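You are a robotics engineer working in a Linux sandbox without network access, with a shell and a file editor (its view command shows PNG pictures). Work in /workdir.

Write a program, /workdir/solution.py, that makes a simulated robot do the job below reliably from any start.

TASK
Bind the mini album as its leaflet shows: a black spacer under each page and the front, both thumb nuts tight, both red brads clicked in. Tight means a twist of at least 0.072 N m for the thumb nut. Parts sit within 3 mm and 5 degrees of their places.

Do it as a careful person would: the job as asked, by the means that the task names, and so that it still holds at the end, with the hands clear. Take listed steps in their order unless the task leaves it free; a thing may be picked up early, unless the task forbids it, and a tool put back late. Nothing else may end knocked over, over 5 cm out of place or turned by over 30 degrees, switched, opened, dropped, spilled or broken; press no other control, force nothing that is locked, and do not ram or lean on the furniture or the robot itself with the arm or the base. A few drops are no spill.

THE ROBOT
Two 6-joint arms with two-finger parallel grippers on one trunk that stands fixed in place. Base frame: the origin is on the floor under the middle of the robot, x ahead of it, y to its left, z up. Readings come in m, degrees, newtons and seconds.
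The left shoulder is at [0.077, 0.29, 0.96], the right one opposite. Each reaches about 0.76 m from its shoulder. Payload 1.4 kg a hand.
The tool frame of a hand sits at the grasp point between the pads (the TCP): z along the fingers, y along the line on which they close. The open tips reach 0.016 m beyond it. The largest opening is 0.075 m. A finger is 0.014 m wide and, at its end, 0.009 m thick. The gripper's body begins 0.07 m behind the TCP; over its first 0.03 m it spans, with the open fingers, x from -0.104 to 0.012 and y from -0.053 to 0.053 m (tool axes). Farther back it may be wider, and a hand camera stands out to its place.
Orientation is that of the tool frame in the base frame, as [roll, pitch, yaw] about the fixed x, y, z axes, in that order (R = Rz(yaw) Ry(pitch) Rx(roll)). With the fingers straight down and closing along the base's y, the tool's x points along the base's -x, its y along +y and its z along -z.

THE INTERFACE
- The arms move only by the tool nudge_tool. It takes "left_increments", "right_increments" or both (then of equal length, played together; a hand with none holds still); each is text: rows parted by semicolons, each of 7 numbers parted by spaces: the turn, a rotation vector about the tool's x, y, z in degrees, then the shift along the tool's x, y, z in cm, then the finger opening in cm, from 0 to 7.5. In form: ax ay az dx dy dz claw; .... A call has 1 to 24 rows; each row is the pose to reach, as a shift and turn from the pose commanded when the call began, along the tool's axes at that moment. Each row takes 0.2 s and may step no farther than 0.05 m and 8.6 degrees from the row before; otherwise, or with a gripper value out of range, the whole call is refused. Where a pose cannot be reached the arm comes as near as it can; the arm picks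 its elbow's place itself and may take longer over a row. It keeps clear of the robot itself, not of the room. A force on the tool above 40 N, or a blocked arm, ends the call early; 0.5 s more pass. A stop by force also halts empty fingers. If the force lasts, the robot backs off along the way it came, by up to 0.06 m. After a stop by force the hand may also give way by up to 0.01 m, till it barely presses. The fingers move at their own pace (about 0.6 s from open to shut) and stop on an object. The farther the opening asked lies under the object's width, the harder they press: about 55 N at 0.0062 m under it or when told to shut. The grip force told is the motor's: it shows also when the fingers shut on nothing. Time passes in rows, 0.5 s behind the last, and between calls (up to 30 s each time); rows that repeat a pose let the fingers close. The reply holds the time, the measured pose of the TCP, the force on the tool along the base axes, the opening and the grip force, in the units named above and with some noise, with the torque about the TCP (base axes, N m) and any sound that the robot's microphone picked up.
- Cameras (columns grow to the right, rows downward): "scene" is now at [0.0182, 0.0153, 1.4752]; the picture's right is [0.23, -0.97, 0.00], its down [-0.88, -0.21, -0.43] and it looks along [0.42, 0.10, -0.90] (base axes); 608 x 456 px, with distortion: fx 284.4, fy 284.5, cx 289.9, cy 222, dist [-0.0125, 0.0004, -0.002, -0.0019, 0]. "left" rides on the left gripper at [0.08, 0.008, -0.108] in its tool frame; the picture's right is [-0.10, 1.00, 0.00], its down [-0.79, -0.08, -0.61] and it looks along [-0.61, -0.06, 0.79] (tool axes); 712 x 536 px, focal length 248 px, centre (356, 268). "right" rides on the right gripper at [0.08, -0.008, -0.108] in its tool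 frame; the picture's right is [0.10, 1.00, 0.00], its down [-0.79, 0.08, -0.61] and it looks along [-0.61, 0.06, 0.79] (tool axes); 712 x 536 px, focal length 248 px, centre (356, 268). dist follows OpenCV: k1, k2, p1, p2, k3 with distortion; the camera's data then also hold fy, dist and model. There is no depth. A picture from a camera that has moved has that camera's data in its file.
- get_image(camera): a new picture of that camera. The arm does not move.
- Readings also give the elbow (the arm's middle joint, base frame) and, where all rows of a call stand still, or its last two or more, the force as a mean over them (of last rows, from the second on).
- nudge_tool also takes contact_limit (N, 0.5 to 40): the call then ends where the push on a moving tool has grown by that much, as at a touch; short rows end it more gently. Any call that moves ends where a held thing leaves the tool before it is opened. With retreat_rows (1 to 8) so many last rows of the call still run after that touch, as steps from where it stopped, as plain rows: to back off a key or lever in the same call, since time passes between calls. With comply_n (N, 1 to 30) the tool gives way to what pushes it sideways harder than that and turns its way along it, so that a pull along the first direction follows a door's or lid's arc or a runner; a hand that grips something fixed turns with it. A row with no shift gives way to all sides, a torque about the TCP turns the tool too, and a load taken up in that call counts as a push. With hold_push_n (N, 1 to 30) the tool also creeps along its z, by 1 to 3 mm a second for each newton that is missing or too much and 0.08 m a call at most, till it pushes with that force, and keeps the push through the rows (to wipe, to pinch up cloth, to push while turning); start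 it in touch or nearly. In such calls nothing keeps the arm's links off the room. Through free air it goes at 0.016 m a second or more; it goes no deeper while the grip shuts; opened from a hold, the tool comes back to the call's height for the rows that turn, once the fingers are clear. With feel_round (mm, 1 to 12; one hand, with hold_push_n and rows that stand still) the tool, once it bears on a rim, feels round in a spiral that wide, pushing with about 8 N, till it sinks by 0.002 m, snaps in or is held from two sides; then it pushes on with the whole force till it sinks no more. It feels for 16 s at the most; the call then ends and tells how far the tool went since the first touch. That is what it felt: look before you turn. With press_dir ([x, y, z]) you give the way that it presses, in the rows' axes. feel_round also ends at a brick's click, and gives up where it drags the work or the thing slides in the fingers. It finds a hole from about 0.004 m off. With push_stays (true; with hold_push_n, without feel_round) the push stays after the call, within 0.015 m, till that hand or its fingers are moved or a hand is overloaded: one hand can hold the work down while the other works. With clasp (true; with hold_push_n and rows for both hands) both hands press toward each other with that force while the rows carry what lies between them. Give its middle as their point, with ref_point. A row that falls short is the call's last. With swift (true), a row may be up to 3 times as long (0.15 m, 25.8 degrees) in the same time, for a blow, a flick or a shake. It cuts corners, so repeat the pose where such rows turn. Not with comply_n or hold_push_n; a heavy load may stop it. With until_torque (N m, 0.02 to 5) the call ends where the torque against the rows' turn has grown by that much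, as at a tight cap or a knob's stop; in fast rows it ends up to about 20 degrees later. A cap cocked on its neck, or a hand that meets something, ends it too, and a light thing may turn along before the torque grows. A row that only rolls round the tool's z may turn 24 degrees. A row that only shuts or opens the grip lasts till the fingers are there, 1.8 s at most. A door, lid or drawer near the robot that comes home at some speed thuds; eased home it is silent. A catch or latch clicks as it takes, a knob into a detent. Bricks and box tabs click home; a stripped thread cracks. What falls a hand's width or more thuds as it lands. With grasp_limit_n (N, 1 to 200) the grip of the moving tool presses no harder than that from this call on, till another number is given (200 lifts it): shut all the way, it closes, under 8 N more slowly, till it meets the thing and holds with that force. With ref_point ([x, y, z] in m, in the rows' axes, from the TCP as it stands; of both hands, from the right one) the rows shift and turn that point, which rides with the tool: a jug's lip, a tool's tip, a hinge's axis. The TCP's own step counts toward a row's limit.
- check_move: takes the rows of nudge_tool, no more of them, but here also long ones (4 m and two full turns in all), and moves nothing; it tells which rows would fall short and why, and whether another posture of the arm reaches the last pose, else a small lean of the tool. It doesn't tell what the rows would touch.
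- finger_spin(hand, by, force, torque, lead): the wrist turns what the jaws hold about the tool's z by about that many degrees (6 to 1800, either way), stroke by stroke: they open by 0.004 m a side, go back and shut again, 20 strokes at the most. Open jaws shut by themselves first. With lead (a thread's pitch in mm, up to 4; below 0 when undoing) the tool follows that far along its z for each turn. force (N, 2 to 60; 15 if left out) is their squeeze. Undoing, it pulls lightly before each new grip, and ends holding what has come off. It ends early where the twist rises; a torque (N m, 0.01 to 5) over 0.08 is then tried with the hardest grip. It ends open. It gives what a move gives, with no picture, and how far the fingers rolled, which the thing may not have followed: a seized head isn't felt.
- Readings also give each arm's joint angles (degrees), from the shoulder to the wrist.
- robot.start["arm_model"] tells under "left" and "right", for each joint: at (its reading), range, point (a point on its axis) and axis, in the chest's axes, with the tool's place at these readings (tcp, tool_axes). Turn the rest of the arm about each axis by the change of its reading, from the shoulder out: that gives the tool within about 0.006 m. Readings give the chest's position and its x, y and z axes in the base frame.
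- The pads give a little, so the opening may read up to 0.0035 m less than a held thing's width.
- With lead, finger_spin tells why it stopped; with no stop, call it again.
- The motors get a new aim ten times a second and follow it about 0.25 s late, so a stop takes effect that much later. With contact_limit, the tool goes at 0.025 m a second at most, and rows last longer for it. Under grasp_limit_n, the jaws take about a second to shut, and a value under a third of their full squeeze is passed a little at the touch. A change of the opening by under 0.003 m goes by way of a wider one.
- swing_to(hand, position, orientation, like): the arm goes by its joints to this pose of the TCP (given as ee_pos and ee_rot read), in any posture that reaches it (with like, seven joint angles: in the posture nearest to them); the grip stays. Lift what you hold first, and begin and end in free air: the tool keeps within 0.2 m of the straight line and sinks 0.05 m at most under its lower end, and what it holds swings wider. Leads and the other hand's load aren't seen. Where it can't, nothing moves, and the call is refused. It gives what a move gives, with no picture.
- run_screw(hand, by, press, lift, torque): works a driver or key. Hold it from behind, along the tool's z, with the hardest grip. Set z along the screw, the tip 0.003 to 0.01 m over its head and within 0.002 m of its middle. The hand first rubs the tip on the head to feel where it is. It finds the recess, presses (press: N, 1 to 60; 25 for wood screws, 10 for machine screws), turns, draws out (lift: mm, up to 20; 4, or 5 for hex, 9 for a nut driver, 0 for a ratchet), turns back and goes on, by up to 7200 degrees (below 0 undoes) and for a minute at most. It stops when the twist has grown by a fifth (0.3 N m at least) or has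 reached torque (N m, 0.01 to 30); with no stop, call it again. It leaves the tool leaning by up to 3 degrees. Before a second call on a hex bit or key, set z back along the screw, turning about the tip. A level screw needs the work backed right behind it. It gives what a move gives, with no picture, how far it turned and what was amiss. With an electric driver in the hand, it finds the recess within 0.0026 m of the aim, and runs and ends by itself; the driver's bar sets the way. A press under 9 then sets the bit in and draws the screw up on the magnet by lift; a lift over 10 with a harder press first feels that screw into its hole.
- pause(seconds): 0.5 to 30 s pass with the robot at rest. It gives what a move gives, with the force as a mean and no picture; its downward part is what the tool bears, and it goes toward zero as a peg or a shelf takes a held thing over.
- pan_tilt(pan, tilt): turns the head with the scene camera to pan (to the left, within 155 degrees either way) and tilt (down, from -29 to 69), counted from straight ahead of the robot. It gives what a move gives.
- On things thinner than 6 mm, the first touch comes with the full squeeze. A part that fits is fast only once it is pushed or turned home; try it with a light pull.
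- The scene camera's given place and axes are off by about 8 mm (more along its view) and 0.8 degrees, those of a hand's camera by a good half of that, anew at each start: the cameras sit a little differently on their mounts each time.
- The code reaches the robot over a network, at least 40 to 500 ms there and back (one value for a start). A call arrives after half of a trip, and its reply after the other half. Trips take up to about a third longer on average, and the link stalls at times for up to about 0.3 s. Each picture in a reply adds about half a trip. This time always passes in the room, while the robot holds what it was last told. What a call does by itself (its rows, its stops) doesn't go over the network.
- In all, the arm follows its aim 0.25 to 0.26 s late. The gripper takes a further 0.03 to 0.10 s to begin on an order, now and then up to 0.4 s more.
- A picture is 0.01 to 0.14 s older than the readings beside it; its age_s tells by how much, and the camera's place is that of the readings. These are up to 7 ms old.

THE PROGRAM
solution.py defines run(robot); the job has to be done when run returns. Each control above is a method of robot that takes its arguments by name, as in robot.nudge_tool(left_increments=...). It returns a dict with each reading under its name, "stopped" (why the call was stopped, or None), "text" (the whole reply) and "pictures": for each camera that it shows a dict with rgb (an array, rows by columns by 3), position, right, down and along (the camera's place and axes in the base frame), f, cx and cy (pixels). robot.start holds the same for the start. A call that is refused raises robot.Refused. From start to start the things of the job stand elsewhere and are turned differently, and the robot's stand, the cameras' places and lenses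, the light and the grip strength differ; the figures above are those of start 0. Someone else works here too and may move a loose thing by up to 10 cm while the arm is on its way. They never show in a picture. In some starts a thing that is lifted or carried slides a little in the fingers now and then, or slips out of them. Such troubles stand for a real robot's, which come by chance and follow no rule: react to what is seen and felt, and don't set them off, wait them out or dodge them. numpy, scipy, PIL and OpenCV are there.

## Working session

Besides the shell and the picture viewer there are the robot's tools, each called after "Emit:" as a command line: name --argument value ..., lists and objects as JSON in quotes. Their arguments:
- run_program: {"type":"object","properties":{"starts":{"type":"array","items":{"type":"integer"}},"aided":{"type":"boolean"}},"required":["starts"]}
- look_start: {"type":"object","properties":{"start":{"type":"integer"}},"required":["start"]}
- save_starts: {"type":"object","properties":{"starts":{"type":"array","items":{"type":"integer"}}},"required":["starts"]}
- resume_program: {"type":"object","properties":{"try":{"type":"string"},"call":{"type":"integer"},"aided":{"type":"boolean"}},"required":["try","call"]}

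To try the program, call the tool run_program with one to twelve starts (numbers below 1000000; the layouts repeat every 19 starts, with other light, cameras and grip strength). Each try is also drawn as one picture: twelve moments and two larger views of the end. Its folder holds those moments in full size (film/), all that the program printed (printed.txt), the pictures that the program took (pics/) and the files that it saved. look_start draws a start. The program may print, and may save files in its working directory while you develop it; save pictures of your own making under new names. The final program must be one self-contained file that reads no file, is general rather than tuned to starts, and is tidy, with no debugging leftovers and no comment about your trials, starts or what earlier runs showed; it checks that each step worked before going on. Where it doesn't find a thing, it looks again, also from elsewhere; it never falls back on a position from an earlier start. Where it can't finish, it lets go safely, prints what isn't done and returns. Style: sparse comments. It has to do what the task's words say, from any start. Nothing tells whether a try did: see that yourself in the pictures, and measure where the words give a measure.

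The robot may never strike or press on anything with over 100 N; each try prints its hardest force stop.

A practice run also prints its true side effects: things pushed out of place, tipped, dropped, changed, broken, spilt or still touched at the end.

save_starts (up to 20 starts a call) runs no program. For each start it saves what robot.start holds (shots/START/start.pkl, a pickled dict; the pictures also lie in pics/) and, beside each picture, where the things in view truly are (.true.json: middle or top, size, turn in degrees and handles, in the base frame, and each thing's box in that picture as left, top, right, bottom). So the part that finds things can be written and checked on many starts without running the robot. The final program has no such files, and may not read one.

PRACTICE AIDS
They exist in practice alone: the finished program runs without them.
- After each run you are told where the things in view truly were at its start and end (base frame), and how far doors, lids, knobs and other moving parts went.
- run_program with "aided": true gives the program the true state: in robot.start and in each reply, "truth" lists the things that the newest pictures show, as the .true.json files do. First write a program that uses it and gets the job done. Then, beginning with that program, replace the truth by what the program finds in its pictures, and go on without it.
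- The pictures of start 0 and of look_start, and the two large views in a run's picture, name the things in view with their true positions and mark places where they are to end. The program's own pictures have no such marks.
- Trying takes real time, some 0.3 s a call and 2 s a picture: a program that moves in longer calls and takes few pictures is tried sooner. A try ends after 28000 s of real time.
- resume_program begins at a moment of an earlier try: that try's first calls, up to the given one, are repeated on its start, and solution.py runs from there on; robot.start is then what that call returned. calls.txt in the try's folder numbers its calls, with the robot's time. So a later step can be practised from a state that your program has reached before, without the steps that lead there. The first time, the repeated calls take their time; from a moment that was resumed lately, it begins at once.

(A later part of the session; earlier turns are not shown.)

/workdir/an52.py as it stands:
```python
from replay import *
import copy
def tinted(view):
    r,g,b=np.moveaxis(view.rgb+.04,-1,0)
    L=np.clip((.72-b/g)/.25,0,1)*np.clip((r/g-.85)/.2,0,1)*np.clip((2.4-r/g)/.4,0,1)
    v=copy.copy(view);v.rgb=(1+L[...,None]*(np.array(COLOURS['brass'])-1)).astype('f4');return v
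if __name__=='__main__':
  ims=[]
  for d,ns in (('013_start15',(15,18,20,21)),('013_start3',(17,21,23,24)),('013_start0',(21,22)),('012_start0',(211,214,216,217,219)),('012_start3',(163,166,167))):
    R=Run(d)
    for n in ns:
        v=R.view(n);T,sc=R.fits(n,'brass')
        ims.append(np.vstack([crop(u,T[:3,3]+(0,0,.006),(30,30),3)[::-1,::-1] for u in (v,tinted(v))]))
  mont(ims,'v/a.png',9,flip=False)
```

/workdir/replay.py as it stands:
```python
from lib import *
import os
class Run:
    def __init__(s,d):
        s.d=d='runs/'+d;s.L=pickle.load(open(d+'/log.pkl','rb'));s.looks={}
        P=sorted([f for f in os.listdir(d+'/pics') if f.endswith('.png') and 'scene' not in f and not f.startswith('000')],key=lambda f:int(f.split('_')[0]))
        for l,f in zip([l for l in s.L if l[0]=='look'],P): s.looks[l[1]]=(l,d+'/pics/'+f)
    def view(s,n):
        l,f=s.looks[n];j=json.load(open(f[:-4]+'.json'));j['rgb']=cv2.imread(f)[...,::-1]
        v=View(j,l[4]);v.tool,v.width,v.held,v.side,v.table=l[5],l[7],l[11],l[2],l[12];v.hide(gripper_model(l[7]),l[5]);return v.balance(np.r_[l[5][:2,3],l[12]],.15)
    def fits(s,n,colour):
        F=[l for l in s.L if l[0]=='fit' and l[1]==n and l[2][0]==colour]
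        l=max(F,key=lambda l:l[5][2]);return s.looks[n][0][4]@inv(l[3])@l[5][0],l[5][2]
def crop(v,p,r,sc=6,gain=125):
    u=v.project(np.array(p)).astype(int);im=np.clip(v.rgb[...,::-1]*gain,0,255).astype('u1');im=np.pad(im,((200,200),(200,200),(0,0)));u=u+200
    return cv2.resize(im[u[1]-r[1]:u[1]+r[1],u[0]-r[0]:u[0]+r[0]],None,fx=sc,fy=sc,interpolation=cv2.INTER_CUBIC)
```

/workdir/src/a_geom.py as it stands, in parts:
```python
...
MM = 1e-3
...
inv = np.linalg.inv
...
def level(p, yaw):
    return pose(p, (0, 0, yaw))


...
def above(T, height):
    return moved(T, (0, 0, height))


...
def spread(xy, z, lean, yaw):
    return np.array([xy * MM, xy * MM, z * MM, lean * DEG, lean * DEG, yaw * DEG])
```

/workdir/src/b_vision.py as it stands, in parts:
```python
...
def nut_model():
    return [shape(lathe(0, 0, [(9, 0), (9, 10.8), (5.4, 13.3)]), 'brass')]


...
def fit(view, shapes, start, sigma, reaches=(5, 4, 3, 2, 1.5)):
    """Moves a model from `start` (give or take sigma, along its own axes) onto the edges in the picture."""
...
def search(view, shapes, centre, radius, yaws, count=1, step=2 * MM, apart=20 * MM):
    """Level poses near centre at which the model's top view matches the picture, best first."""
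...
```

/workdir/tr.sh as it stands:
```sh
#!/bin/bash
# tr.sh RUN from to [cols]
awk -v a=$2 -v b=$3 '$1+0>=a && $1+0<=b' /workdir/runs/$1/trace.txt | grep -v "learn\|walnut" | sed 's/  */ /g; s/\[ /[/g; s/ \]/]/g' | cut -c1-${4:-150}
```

View /workdir/v/a.png

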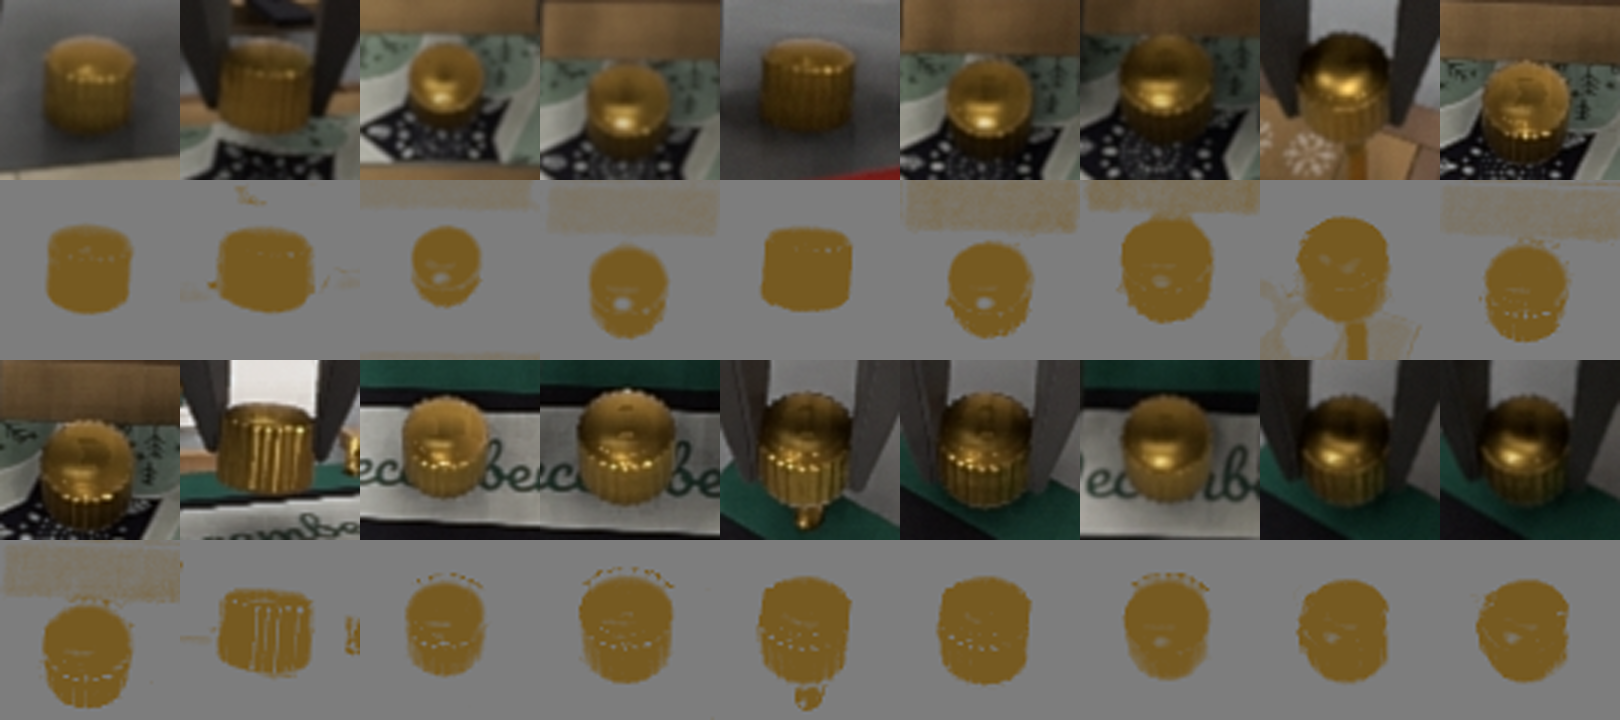

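```bash
cd /workdir && cat > an53.py <<'EOF'
from an52 import *
def album_of(R): 
    l=[l for l in R.L if l[0]=='fit' and l[2][0]=='walnut'][-1];return l[4]
for d,ns,h in (('013_start15',(20,21),3.7),('013_start3',(20,21,22,23),3.7),('013_start3',(78,79,80,81),3.7),('013_start0',(20,21,22),3.7),('012_start0',(213,214,215,216),31),('012_start3',(161,162,163,164),31)):
    R=Run(d);print(d)
    for n in ns:
        try: A,s=R.fits(n,'walnut');T,sc=R.fits(n,'brass')
        except Exception as e: print(n,'no');continue
        v=R.view(n);v.camera=inv(A)@v.camera;T=inv(A)@T;T=level(np.r_[T[:2,3],h*MM],0)
        t=tinted(v);sig=spread(4,.01,.01,.01)
        T0=above(search(t,nut_model(),T[:3,3]+(0,0,.006),.02,[0])[0][1],-.006)
        a=fit(t,nut_model(),T0,sig,(8,6,4,3,2));b=fit(v,nut_model(),a.T,sig,(2,1.5,1.5));c=fit(v,nut_model(),a.T,sig,(3,2,1.5));e=fit(v,nut_model(),b.T,spread(4,4,.01,.01),(2,1.5,1.5))
        print(n,T0[:2,3]*1000,a.T[:2,3]*1000,round(a.score,2),b.T[:2,3]*1000,round(b.score,2),c.T[:2,3]*1000,round(c.score,2),'free',e.T[:3,3]*1000)
EOF
grep -h "brass" runs/013_start3/trace.txt | awk '$1>620 && $1<640' | cut -c1-30;  python3 an53.py
```

```text
  624     o077 brass 0.91 34 [
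  626     o078 brass 0.55 40 [
  629     o079 brass 0.56 41 [
  634     o080 brass 0.55 44 [
013_start15
20 [-0.25 -8.08] [-0.94 -7.2 ] 0.4 [-0.23 -8.66] 0.86 [-0.23 -8.67] 0.86 free [-0.25 -8.18  2.66]
21 [-0.6  -7.62] [-1.04 -7.38] 0.44 [-0.29 -8.85] 0.82 [-0.29 -8.82] 0.85 free [-0.26 -8.81  3.64]
013_start3
20 [-0.27 -7.66] [ 0.2  -7.01] 0.51 [ 0.42 -8.05] 0.89 [ 0.39 -8.08] 0.91 free [ 0.35 -7.51  2.56]
21 [-0.48 -8.66] [ 0.2  -7.27] 0.5 [ 0.32 -8.2 ] 0.76 [ 0.29 -8.23] 0.73 free [ 0.32 -8.86  4.75]
22 [-0.01 -7.98] [ 0.69 -7.38] 0.5 [ 0.17 -8.2 ] 0.9 [ 0.17 -8.21] 0.9 free [ 0.21 -8.88  4.48]
23 [-0.23 -8.42] [ 0.28 -7.29] 0.57 [ 0.07 -8.16] 0.89 [-0.01 -8.17] 0.93 free [-0.08 -7.2   2.4 ]
013_start3
78 [ 0.63 -5.86] [ 1.28 -5.48] 0.6 [ 1.13 -6.38] 0.9 [ 1.13 -6.4 ] 0.92 free [ 1.06 -5.58  2.48]
79 [ 0.66 -5.7 ] [ 1.19 -5.44] 0.69 [ 1.2  -6.32] 0.95 [ 1.19 -6.33] 0.98 free [ 1.1  -5.44  2.01]
80 [ 0.74 -6.04] [ 1.48 -5.4 ] 0.57 [ 1.15 -6.08] 0.86 [ 1.17 -6.07] 0.84 free [ 1.23 -5.77  3.12]
81 [19.11 15.76] [15.82 15.5 ] 0.47 [16.75 14.47] 0.4 [17.34 16.12] 0.35 free [16.38 14.16  2.34]
013_start0
20 [ 0.96 -7.71] [ 1.88 -7.14] 0.47 [ 0.93 -7.28] 0.89 [ 0.92 -7.27] 0.92 free [ 0.93 -6.72  2.67]
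21 [ 0.78 -7.62] [ 1.63 -7.03] 0.51 [ 0.82 -7.2 ] 0.93 [ 0.82 -7.2 ] 0.95 free [ 0.82 -6.99  3.3 ]
22 [ 0.71 -6.56] [ 1.49 -6.89] 0.63 [ 0.8  -7.02] 0.98 [ 0.82 -7.05] 1.0 free [ 0.8  -6.9   3.48]
012_start0
213 [ 2.61 -7.6 ] [ 1.59 -7.02] 0.54 [ 2.62 -7.44] 0.94 [ 2.61 -7.44] 0.94 free [ 2.62 -7.68 31.77]
214 [ 2.79 -7.83] [ 3.27 -7.94] 0.68 [ 2.59 -8.31] 0.95 [ 2.58 -8.31] 0.95 free [ 2.72 -9.65 32.89]
215 [ 3.35 -6.7 ] [ 3.49 -7.75] 0.88 [ 3.18 -8.2 ] 0.83 [ 3.2  -8.21] 0.83 free [ 3.23 -8.67 31.82]
216 [ 2.68 -7.51] [ 2.64 -7.6 ] 0.49 [ 2.58 -7.88] 0.91 [ 2.59 -7.9 ] 0.91 free [ 2.69 -9.43 33.08]
012_start3
161 [ 0.44 -5.27] [-0.98 -5.8 ] 0.49 [ 0.35 -6.56] 0.91 [ 0.38 -6.56] 0.89 free [ 0.47 -7.26 32.6 ]
162 [-0.12 -7.01] [-1.41 -7.26] 0.56 [-0.38 -7.81] 0.97 [-0.37 -7.8 ] 0.97 free [-0.1  -8.97 32.96]
163 [-0.32 -6.74] [ 0.34 -7.69] 0.69 [-0.32 -8.01] 0.93 [-0.31 -8.01] 0.93 free [-0.22 -9.   32.55]
164 [ 0.13 -7.41] [ 0.48 -7.48] 0.64 [-0.01 -8.01] 0.84 [-0.01 -8.05] 0.84 free [ 0.15 -9.33 33.02]
```

```bash
cd /workdir && for s in 0 3 7; do t=$(grep "==== spacer" runs/012_start$s/trace.txt | tail -1 | awk '{print $1}'); t2=$(grep "==== nut" runs/012_start$s/trace.txt | head -1 | awk '{print $1}'); echo "--- $s"; ./tr.sh 012_start$s $t ${t2:-9999} 150 | grep "check ->\|====\|gaps\|pat\|seated" | head -24 | cut -c1-70 | paste - - ; done
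```

```text
--- 0
 920 gaps -> [0. 0.52]	 920 bind ==== spacer call 538
 941 check -> [0.74 -12.76 13.31 0.73 -12.81 14.26]	 946 check -> [1.02 -0.03 6.3 1.02 0.13 6.36]
 948 check -> [-0.2 0.07 2.94 -0.2 0.28 3.05]	 953 check -> [2.75 0.52 0.67 2.74 0.35 2.08]
 958 check -> [4.18 0.76 0.37 4.16 0.53 2.19]	 962 check -> [3.21 0.54 1.37 3.2 0.36 2.68]
 965 check -> [4.25 1.67 10.71 4.23 1.11 12.37]	 968 check -> [-0.17 -1.16 3.72 -0.17 -1.25 3.38]
 972 check -> [1.47 1.26 1.04 1.46 0.99 2.41]	 977 check -> [2.2 0.88 0.62 2.18 0.89 2.51]
 982 check -> [2.45 1.23 1.08 2.44 1.19 2.71]	 984 check -> [2.37 2.95 9.63 2.35 3.05 11.2]
 986 check -> [0.48 -0.77 2.07 0.48 -1.07 1.97]	 990 check -> [-0.05 -0.5 -6.04 -0.05 -0.21 -5.85]
 994 check -> [-0.51 0.38 -7.71 -0.51 0.59 -6.94]	 999 gaps -> [3.77 2.07]
 999 pat ((np.float64(-0.006801393777596018), 0.0206, np.float64(0.030	 1013 gaps -> [-0.45 -1.08]
 1013 bind ==== front call 595	 1032 check -> [0.83 -22.9 19.16 0.79 -22.54 16.55]
 1038 check -> [3.15 0.62 1.27 3.14 0.31 2.98]	 1045 check -> [1.53 -0.55 3.3 1.53 -0.47 2.8]
--- 3
 810 gaps -> [-0.36 1.76]	 810 bind ==== spacer call 413
 833 check -> [-0.82 -12.89 13.58 -0.82 -13.24 12.84]	 835 check -> [-0.64 0.15 5.45 -0.65 0.65 6.12]
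 837 check -> [-0.03 -0.23 1.04 -0.03 -0.2 1.68]	 842 check -> [-0.89 0.03 -3.92 -0.89 0.31 -4.32]
 846 check -> [-0.51 0.46 -6.91 -0.51 -0.22 -6.42]	 851 gaps -> [-0.44 1.02]
 851 bind ==== front call 439	 871 check -> [1.29 -22.01 13.64 1.29 -22.43 13.36]
 875 check -> [0.89 0.76 3.85 0.89 0.65 3.73]	 880 check -> [-1.28 2.15 -0.14 -1.29 2.61 0.29]
 886 check -> [-0.97 1.68 0.51 -0.97 1.96 1.41]	 893 check -> [0.09 0.56 -1.29 0.08 1. -0.93]
 897 check -> [-2.91 0.37 7.78 -2.91 0.86 8.47]	 901 check -> [0.81 0.15 2.96 0.8 0.42 3.44]
 908 check -> [1.43 -0.2 -3.7 1.43 -0.37 -4.76]	 912 check -> [1.59 0.48 -6.13 1.59 0.3 -5.8]
 920 gaps -> [-0.73 -0.32]	 920 screw_on ==== nut call 471
--- 7
 729 gaps -> [-1.38 -0.08]	 729 bind ==== spacer call 426
 754 check -> [-0.44 -12.03 14.59 -0.45 -12.45 14.14]	 756 check -> [0.84 -0.03 2. 0.84 -0.16 1.97]
 761 check -> [-0.86 -1.5 -3.77 -0.86 -0.81 -3.92]	 765 check -> [0.17 -1.46 -3.04 0.17 -1.53 -2.72]
 769 gaps -> [0.51 0.53]	 769 bind ==== front call 451
 790 check -> [-1.43 -21.55 15.28 -1.48 -21.59 12.53]	 794 check -> [0.69 1.09 2.72 0.69 1.26 3.54]
 799 check -> [-0.05 -0.08 3.22 -0.05 -0.02 2.9]	 806 check -> [0.06 -0.29 2.48 0.05 -0.76 3.32]
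 812 check -> [-0.28 0.41 3.21 -0.28 0.24 3.53]	 819 check -> [0.12 -0.15 2.62 0.12 -0.42 3.64]
 823 check -> [-1.49 -0.11 8.55 -1.5 -0.45 9.89]	 826 check -> [0.68 -0.08 2.46 0.68 0.04 2.6]
 833 check -> [0.45 0.36 2.95 0.45 0.08 2.75]	 839 check -> [0.64 0.56 2.49 0.63 0.57 3.25]
 846 check -> [0.82 0.7 2.46 0.82 0.84 2.91]	 850 check -> [-0.44 1.29 9.95 -0.45 1.43 9.52]
 853 check -> [0.22 0.13 3.21 0.22 0.13 3.61]	 860 check -> [0.17 0.3 2.96 0.16 0. 2.29]
 865 check -> [0.22 0.38 2.85 0.22 0.27 2.93]	 872 check -> [0.5 0.63 2.57 0.5 0.57 2.87]
```

```bash
cd /workdir && wc -l src/*.py && cat src/a_geom.py && cat build.sh && cat x2.py
```

```text
   88 src/a_geom.py
  342 src/b_vision.py
  288 src/c_motion.py
  463 src/d_task.py
  243 src/e_knobs.py
  151 src/z_debug.py
 1575 total
"""Binds the mini album: spacers, pages and front onto the posts, then the thumb nuts and the brads."""
from collections import namedtuple
from functools import lru_cache

import cv2
import numpy as np
from scipy.ndimage import uniform_filter1d
from scipy.spatial.transform import Rotation

MM = 1e-3
DEG = np.pi / 180
norm = np.linalg.norm
inv = np.linalg.inv
ALL_ROUND = np.arange(0, 360, 6) * DEG


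class Trouble(Exception):
    """A step did not work out."""


# ---------------------------------------------------------------- poses (4 x 4)

def pose(p=(0, 0, 0), turn=(0, 0, 0)):
    T = np.eye(4)
    T[:3, :3] = cv2.Rodrigues(np.asarray(turn, float))[0]
    T[:3, 3] = p
    return T


def level(p, yaw):
    return pose(p, (0, 0, yaw))


def apply(T, points):
    return np.asarray(points, float) @ T[:3, :3].T + T[:3, 3]


def turn_of(T):
    sine = np.array([T[2, 1] - T[1, 2], T[0, 2] - T[2, 0], T[1, 0] - T[0, 1]]) / 2
    cosine = (T[0, 0] + T[1, 1] + T[2, 2] - 1) / 2
    if cosine < -.9:
        return Rotation.from_matrix(T[:3, :3]).as_rotvec()
    return sine / np.sinc(np.arctan2(norm(sine), cosine) / np.pi)


def twist(T):
    return np.r_[T[:3, 3], turn_of(T)]


def yaw_of(T):
    return np.arctan2(T[1, 0], T[0, 0])


def lean_of(T):
    return np.arccos(np.clip(T[2, 2], -1, 1))


def wrap(angle):
    return (angle + np.pi) % (2 * np.pi) - np.pi


def moved(T, shift):
    T = T.copy()
    T[:3, 3] += shift
    return T


def above(T, height):
    return moved(T, (0, 0, height))


def apart(A, B):
    return norm((A - B)[:2, 3])


def between(A, B, count):
    """Even steps from A up to B."""
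    way = twist(inv(A) @ B)
    return [A @ pose(t * way[:3], t * way[3:]) for t in np.arange(1, count + 1) / count]


def hand_pose(p, heading, tilt=0.0):
    """Fingers down and leaning toward the heading, with the camera behind them."""
    return level(p, heading) @ pose(turn=(0, np.pi - tilt, 0))


def spread(xy, z, lean, yaw):
    return np.array([xy * MM, xy * MM, z * MM, lean * DEG, lean * DEG, yaw * DEG])
#!/bin/bash
# build.sh dev|final
cd /workdir
if [ "$1" = final ]; then cat src/[a-y]_*.py > solution.py; else cat src/[a-z]_*.py $2 > solution.py; fi
python3 -m py_compile solution.py && wc -l solution.py

_KEYS = {0: [13.4,64.4], 1: [-1,64.1], 2: [6.9,62.8], 3: [7.5,63.6], 4: [10.5,63.4], 5: [-1.2,63.4], 6: [-1.7,64.5], 7: [.8,64], 8: [1.1,63.1], 9: [.8,63.9], 10: [8.2,63.9], 11: [.5,64.6], 12: [-2,64.1], 13: [11.2,61.4], 14: [8.1,63.2], 15: [5.1,63.9], 16: [12.4,64.1], 17: [6.6,63.3], 18: [11.7,63.5]}
def _patch(job, start):
    global TESTS
    k = min(_KEYS, key=lambda k: norm(np.subtract(_KEYS[k], start['head pan, tilt'])))
    _S['cap'] = 700
    if k in (11, 18, 16):
        job.todo = job.todo[8:10] + job.todo[12:]
    if k in (0, 3, 15):
        job.todo = job.todo[10:12]
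        job.height = 3.7 * MM
        job.seat = lambda part: pose((*part.place, 31 * MM))
        if k == 15: TESTS = ((15, .1), (15, .1), (25, .15), (35, .25), (50, .4))
```

```bash
cd /workdir && cat src/b_vision.py
```

```text
# ---------------------------------------------------------------- the parts (mm; z = 0 is the top face)

COLOURS = dict(
    table=(1, 1, 1), blue=(.63, 1, 1.25), green=(.28, .6, .51), red=(1.25, .32, .28), cream=(1.65, 1.53, 1.31),
    black=(.26, .245, .275), label=(1.5, 1.5, 1.42), kraft=(1.25, .98, .62), walnut=(.88, .66, .51),
    pine=(1.15, .9, .64), brass=(.95, .72, .27), photo=(1.05, 1.13, 1.05), hole=(.15, .14, .13))

# A convex solid or flat mark. Its outline is sought where `colour` ends (side 1) or where `around` ends (side -1).
Shape = namedtuple('Shape', 'points colour side around weight')


def shape(points, colour, side=1, around=None, weight=1.0):
    return Shape(np.asarray(points, float) * MM, colour, side, around, weight)


def placed(shapes, T, weight=1.0):
    return [s._replace(points=apply(T, s.points), weight=s.weight * weight) for s in shapes]


def box(x0, x1, y0, y1, z0, z1, bevel=0.0):
    flat = [(x, y) for x in (x0, x1) for y in (y0 + bevel, y1 - bevel)]
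    flat += [(x, y) for x in (x0 + bevel, x1 - bevel) for y in (y0, y1)] if bevel else []
    return [(x, y, z) for x, y in flat for z in {z0, z1}]


def lathe(x, y, profile):
    angles = np.arange(24) * np.pi / 12
    return [(x + r * np.cos(a), y + r * np.sin(a), z) for r, z in profile for a in angles]


HALF_LENGTH, HALF_WIDTH, HOLE_X, HOLE_Y = 62.45, 29.0, 40.0, 20.5
BRAD_X, BRAD_Y = 49.0, -13.0
CARD, STRIP, COVER, PANEL = 2.0, 4.0, 3.0, 3.7
POST, HOLDER_DEPTH = 39.3, 14.3
BLOCK, BLOCK_X, PIN = 10.0, 25.0, 6.0
TIP = 16.0


def holes(x, y, radius, around):
    return [shape(lathe(s * x, y, [(radius, 0)]), 'hole', -1, around, 2.0) for s in (-1, 1)]


def plate(half_length, half_width, thickness, colour):
    """The whole plate and its top face, since the edges of both show."""
    return [shape(box(-half_length, half_length, -half_width, half_width, z, 0), colour) for z in (-thickness, 0)]


def panel(colour):
    return shape(box(-33.85, 33.85, -24.9, 8.95, 0, PANEL), 'photo', -1, colour, 0.5)


def page_model(colour):
    return [*plate(HALF_LENGTH, HALF_WIDTH, CARD, colour), *holes(HOLE_X, HOLE_Y, 3, colour), panel(colour)]


def front_model():
    return [*plate(HALF_LENGTH, 28.85, COVER, 'black'),
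            shape(box(-HALF_LENGTH, HALF_LENGTH, 11.3, 28.85, 0, 0), 'green'),
            shape(box(-35.2, 35.2, -23.25, 5.05, 0, 0, 2.7), 'label'),
            *holes(HOLE_X, 20.4, 2.95, 'green'), *holes(BRAD_X, BRAD_Y, 2.2, 'black')]


def spacer_model():
    return [*plate(62.2, 7.9, STRIP, 'black'), *holes(HOLE_X, 0, 3, 'black')]


def posts(foot):
    profile = [(2.25, foot), (2.5, POST - 1.6), (1.2, POST)]
    return [shape(lathe(s * HOLE_X, HOLE_Y, profile), 'brass', weight=2.0) for s in (-1, 1)]


def back_model():
    layers = ((1.8, -3.05), (.55, -3.6), (0, -4.85), (0, 1.3 - HOLDER_DEPTH), (1.3, -HOLDER_DEPTH))
    holder = [p for i, z in layers for p in box(i - 77.5, 77.5 - i, i - 44, 44 - i, z, z, 1.4 - .6 * i)]
    return [shape(holder, 'walnut'),
            shape(box(-HALF_LENGTH, HALF_LENGTH, -HALF_WIDTH, HALF_WIDTH, 0, 0), 'kraft'), panel('kraft')]


def nut_model():
    return [shape(lathe(0, 0, [(9, 0), (9, 10.8), (5.4, 13.3)]), 'brass')]


def brad_model():
    return [shape(lathe(0, 0, [(7.2, 0), (7.2, 8.1), (4.7, 9.9)]), 'red')]


def block_model(brads):
    pegs = [s for x in (-BLOCK_X, BLOCK_X)[:brads] for s in placed(brad_model(), pose((x * MM, 0, 0)))]
    return plate(40, 15, BLOCK, 'pine') + pegs


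def gripper_model(width):
    """Fingers and body in the tool frame; only the fingertips are true enough to measure by."""
    tip = box(-5.9, 5.9, 0, 2.65, TIP, TIP) + box(-27.2, 6.2, 0, 7.2, -11, -11)
    root = box(-26, 7, 0, 8, -9, -9) + box(-55, -55, 0, 20, -60, -47) + box(2, 12, 0, 27, -68, -58) + [(2, 31, -50)]
    fingers = [shape((np.array(part) + (0, width / 2 / MM + .2, 0)) * (1, s, 1), 'black', side)
               for part, side in ((tip, 1), (root, 0)) for s in (-1, 1)]
    return fingers + [shape(box(-104, 14, -53, 53, -100, -70), 'black', 0)]


# ---------------------------------------------------------------- pictures

def tone(rgb):
    """Brightness and two hues, scaled so that a distance of 1 is a usual scatter of one material."""
    g = np.log(np.asarray(rgb, np.float32) + .15)
    hue = g[..., ::2] - g[..., 1:2]
    hue /= np.sqrt(1 + (hue ** 2).sum(-1, keepdims=True) / .36)
    return np.concatenate([g.mean(-1, keepdims=True) / .3, hue / .11], -1)


TONES = {name: tone(rgb) for name, rgb in COLOURS.items()}


def fill_hull(mask, pixels, grow=0):
    hull = cv2.convexHull(np.round(np.clip(pixels, -2000, 2000) * 8).astype(np.int32))
    cv2.fillConvexPoly(mask, hull, 1, shift=3)
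    if grow:
        cv2.polylines(mask, [hull], True, 1, 2 * grow, shift=3)


def camera_of(picture):
    axes = np.array([picture['right'], picture['down'], picture['along']], float).T
    return pose(picture['position'], Rotation.from_matrix(axes).as_rotvec())


class View:
    """A picture with its camera's pose, in colours relative to the grey of the table."""

    def __init__(self, picture, camera):
        self.picture = picture
        self.raw = np.asarray(picture['rgb'], np.float32)
        self.camera, self.link = camera, None
        self.f = np.array([picture['f'], picture.get('fy', picture['f'])])
        self.centre = np.array([picture['cx'], picture['cy']], float)
        self.dist = picture.get('dist')
        self.hidden = np.zeros(self.raw.shape[:2], np.uint8)
        self.rgb = self.raw / 120

    def pixels(self, points):
        """Pixels of points given in the camera's frame."""
        q = points[..., :2] / np.maximum(points[..., 2:], 1e-3)
        if self.dist is not None:
            k1, k2, p1, p2, k3 = self.dist
            x, y = np.moveaxis(np.clip(q, -2.5, 2.5), -1, 0)
            r = x * x + y * y
            q = np.stack([x * k + 2 * p1 * x * y + p2 * (r + 2 * x * x),
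                          y * k + 2 * p2 * x * y + p1 * (r + 2 * y * y)], -1)
        return q * self.f + self.centre

    def project(self, points):
        return self.pixels(apply(inv(self.camera), points))

    def sample(self, pixels):
        """Colours at a grid of pixels, and whether they can be seen."""
        u = np.asarray(pixels, np.float32)
        rgb = cv2.remap(self.rgb, u, None, cv2.INTER_CUBIC, borderMode=cv2.BORDER_REPLICATE)
        return np.maximum(rgb, 0), cv2.remap(self.hidden, u, None, cv2.INTER_NEAREST, borderValue=1) == 0

    def hide(self, shapes, T, grow=2):
        for s in shapes:
            fill_hull(self.hidden, self.project(apply(T, s.points)), grow)

    def plan(self, centre, radius, step):
        """The level plane through centre as seen from above: colours, visibility and points."""
        ticks = np.arange(-int(radius / step), int(radius / step) + 1) * step
        x, y = np.meshgrid(ticks, ticks)
        points = np.dstack([x, y, 0 * x]) + centre
        return (*self.sample(self.project(points)), points)

    def balance(self, centre, radius):
        self.rgb = self.raw / 120
        rgb, seen, _ = self.plan(centre, radius, radius / 50)
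        rgb = rgb[seen]
        t = tone(rgb)
        grey = (abs(t[:, 1:]).max(1) < 2.2) & (rgb.mean(1) > .45)
        if grey.sum() > 100:
            rgb, t = rgb[grey], t[grey] * (1.5, 2.5, 2.5)
            seeds = t[::max(len(t) // 150, 1)]
            near = ((t[None] - seeds[:, None]) ** 2).sum(-1) < 1
            self.rgb = self.rgb / np.median(rgb[near[near.sum(1).argmax()]], axis=0)
        return self


# ---------------------------------------------------------------- finding and measuring

Fit = namedtuple('Fit', 'T info score seen')


def outline(view, shapes, T):
    """Points on the visible outlines (in the model's frame), with their outward normals in the picture."""
    covered = view.hidden.copy()
    found = []
    for s in reversed(shapes):
        u = view.pixels(apply(T, s.points))
        a = cv2.convexHull(u.astype(np.float32), returnPoints=False).ravel()
        if s.side and len(a) > 2:
            b = np.roll(a, -1)
            length = norm(u[b] - u[a], axis=1) + 1e-9
            ends = np.r_[0, np.cumsum(length)]
            at = np.linspace(0, ends[-1], int(np.clip(ends[-1] / 2.5, 14, 400)), endpoint=False)
            k = np.searchsorted(ends, at, 'right') - 1
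            part = ((at - ends[k]) / length[k])[:, None]
            points = s.points[a[k]] * (1 - part) + s.points[b[k]] * part
            along = ((u[b] - u[a]) / length[:, None])[k]
            normals = along[:, ::-1] * (1, -1)
            normals *= np.sign((normals * (u[a[k]] - u.mean(0))).sum(1))[:, None] * s.side
            v = view.pixels(apply(T, points)).astype(np.float32)
            free = cv2.remap(covered, v[None], None, cv2.INTER_NEAREST, borderValue=1)[0] == 0
            found.append((s, points[free], normals[free]))
        fill_hull(covered, u, 1)
    return found


def trace(view, s, pixels, normals, reach):
    """How far along each normal the shape's edge lies, and how sure that is."""
    steps = np.arange(-reach - 2, reach + 2.1, .5)
    rgb, seen = view.sample(pixels[:, None] + steps[:, None] * normals[:, None])
    rgb = uniform_filter1d(rgb, 3, axis=0, mode='nearest') if len(rgb) > 30 else rgb
    slope = norm(rgb[:, 5:-3] - rgb[:, 3:-5], axis=-1)
    inside, outside = tone(rgb[:, :-8]), tone(rgb[:, 8:])
    own = TONES[s.colour if s.side > 0 else s.around]
    own = (own + np.median(inside[:, :len(steps) // 2 - 4].reshape(-1, 3), axis=0)) / 2
    like = [1 / (1 + (((t - own) * (.7, 1, 1)) ** 2).sum(-1) / 3) for t in (inside, outside)]
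    strength = np.minimum(slope / (rgb[:, 4:-4].mean(-1) + .2), .35) + .1 * slope
    score = strength * like[0] * np.clip(1 + 2 * (like[0] - like[1]), .1, 1.5)
    score *= np.exp(-(steps[4:-4] / reach) ** 2) * seen[:, :-8] * seen[:, 8:]
    peak = (slope[:, 1:-1] >= slope[:, :-2]) & (slope[:, 1:-1] >= slope[:, 2:])
    score = score[:, 1:-1] * peak
    row, k = np.arange(len(rgb)), score.argmax(1)
    a, b, c = slope[row, k], slope[row, k + 1], slope[row, k + 2]
    offset = steps[k + 5] + .25 * (a - c) / np.minimum(a - 2 * b + c, -1e-6)
    return offset, np.clip((score[row, k] - .03) / .15, 0, 1)


def fit(view, shapes, start, sigma, reaches=(5, 4, 3, 2, 1.5)):
    """Moves a model from `start` (give or take sigma, along its own axes) onto the edges in the picture."""
    base = inv(view.camera) @ start
    x = np.zeros(6)
    info, score, seen = np.zeros((6, 6)), 0.0, 0
    for reach in reaches:
        T = base @ pose(x[:3], x[3:])
        rows = []
        for s, points, normals in outline(view, shapes, T):
            if len(points) > 2:
                u = view.pixels(apply(T, points))
                offset, sure = trace(view, s, u, normals, reach)
                rows.append(np.c_[points, normals, offset, sure, np.full(len(u), s.weight)])
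        if not rows:
            break
        points, normals, offset, sure, weight = np.split(np.vstack(rows), [3, 5, 6, 7], axis=1)
        offset, sure, weight = offset.ravel(), sure.ravel(), weight.ravel()
        u = view.pixels(apply(T, points))
        J = np.stack([((view.pixels(apply(T @ pose(d[:3], d[3:]), points)) - u) * normals).sum(1)
                      for d in np.eye(6) * 1e-5], 1) / 1e-5
        step = np.zeros(6)
        for width in (1.5 * reach, reach, max(.7 * reach, 1.3), max(.5 * reach, 1.3)):
            miss = offset - J @ step
            w = sure * weight * np.maximum(1 - (miss / width) ** 2, 0) ** 2
            info = J.T @ (J * w[:, None])
            step = np.linalg.solve(info + np.diag(sigma ** -2.0), J.T @ (w * offset) - x / sigma ** 2)
        x = twist(pose(x[:3], x[3:]) @ pose(step[:3], step[3:]))
        score, seen = np.average((sure > .3) & (abs(miss) < 1), weights=weight), len(u)
    return Fit(start @ pose(x[:3], x[3:]), info, score, seen)


def paint(shapes, yaw, step, n):
    """A model's top view, 2n + 1 cells wide: a mask for each of its colours, and one for what borders on them."""
    top = np.full((2 * n + 1, 2 * n + 1), -1)
    for k, s in enumerate(shapes):
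        mask = np.zeros(top.shape, np.uint8)
        fill_hull(mask, apply(level((0, 0, 0), yaw), s.points)[:, :2] / step + n)
        top[mask > 0] = k
    names = sorted({s.colour for s in shapes if s.side > 0})
    masks = {name: np.isin(top, [k for k, s in enumerate(shapes) if s.colour == name]) for name in names}
    body = sum(masks.values()).astype(np.uint8)
    return masks, cv2.dilate(body, np.ones((5, 5), np.uint8)) - body


def search(view, shapes, centre, radius, yaws, count=1, step=2 * MM, apart=20 * MM):
    """Level poses near centre at which the model's top view matches the picture, best first."""
    size = max(norm(s.points[:, :2], axis=1).max() for s in shapes) + 6 * MM
    rgb, seen, points = view.plan(centre, radius + size, step)
    tones = tone(rgb)
    likeness = {name: np.where(seen, 1 / (1 + (((tones - TONES[name]) * (.8, 1, 1)) ** 2).sum(-1) / 4) - .4, 0).astype(np.float32)
                for name in {s.colour for s in shapes if s.side > 0}}
    best, best_yaw = np.full(seen.shape, -9.0), np.zeros(seen.shape)
    for yaw in yaws:
        masks, rim = paint(shapes, yaw, step, int(size / step))
        whole = sum(np.sqrt(mask.sum()) for mask in masks.values())
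        total = 0
        for name, mask in masks.items():
            kernel = mask / np.sqrt(max(mask.sum(), 1)) / whole - .4 * rim / rim.sum() * (name == shapes[0].colour)
            total = total + cv2.filter2D(likeness[name], -1, kernel.astype(np.float32), borderType=cv2.BORDER_CONSTANT)
        best_yaw[total > best] = yaw
        best = np.maximum(best, total)
    best[norm(points - centre, axis=-1) > radius] = -9
    found = []
    for _ in range(count):
        k = np.unravel_index(best.argmax(), best.shape)
        found.append((best[k], level(points[k], best_yaw[k])))
        best[norm(points - points[k], axis=-1) < apart] = -9
    return found


def agreement(view, shapes, T):
    """The share of its area in which the picture bears out a model's colour, for the worst of its colours."""
    n = int(max(norm(s.points[:, :2], axis=1).max() for s in shapes) / MM) + 1
    shares = [1.0]
    for name, mask in paint(shapes, 0, MM, n)[0].items():
        y, x = np.nonzero(cv2.erode(mask.astype(np.uint8), np.ones((5, 5), np.uint8)))
        height = max(s.points[:, 2].max() for s in shapes if s.colour == name)
        rgb, seen = view.sample(view.project(apply(T, np.c_[(x - n) * MM, (y - n) * MM, 0 * x + .7 * height]))[None])
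        shares.append(np.mean(norm((tone(rgb[seen]) - TONES[name]) * (.5, 1, 1), axis=-1) < 1.8) if seen.any() else 0)
    return min(shares)


def spot(view, shapes, centre, radius, count):
    """Places where a thing may lie, each with its merit."""
    size = np.ptp(shapes[0].points, axis=0)
    lift = shapes[0].points[:, 2].max() / 2
    yaws, step = (np.arange(0, 360, 9) * DEG, 3 * MM) if size[0] > 1.5 * size[1] else ([0], 2 * MM)
    places = []
    for score, T in search(view, shapes, centre + (0, 0, lift), radius, yaws, count, step, 34 * MM):
        found = fit(view, shapes, moved(T, (0, 0, -lift)), spread(5, 2, .3, 5), (5, 4, 3, 2, 1.5))
        places.append((score * found.score * (.15 + agreement(view, shapes, found.T)), found.T))
    return places


def measure(view, shapes, guess, radius=0.0, turn=12):
    """A fit from the guess, or from the best match within radius and so many degrees of it."""
    if radius:
        yaws = yaw_of(guess) + np.arange(-turn, turn + 1, 4) * DEG
        guess = search(view, shapes, guess[:3, 3], radius, yaws)[0][1]
        guess = fit(view, shapes, guess, spread(6, 8, 3, 4), (12, 10, 8, 6, 4, 3)).T
    return fit(view, shapes, guess, spread(3, 3, 1.5, 2), (7, 5, 4, 3, 2, 1.5))


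def best_of(fits):
    return max(fits, key=lambda f: f.score)
```

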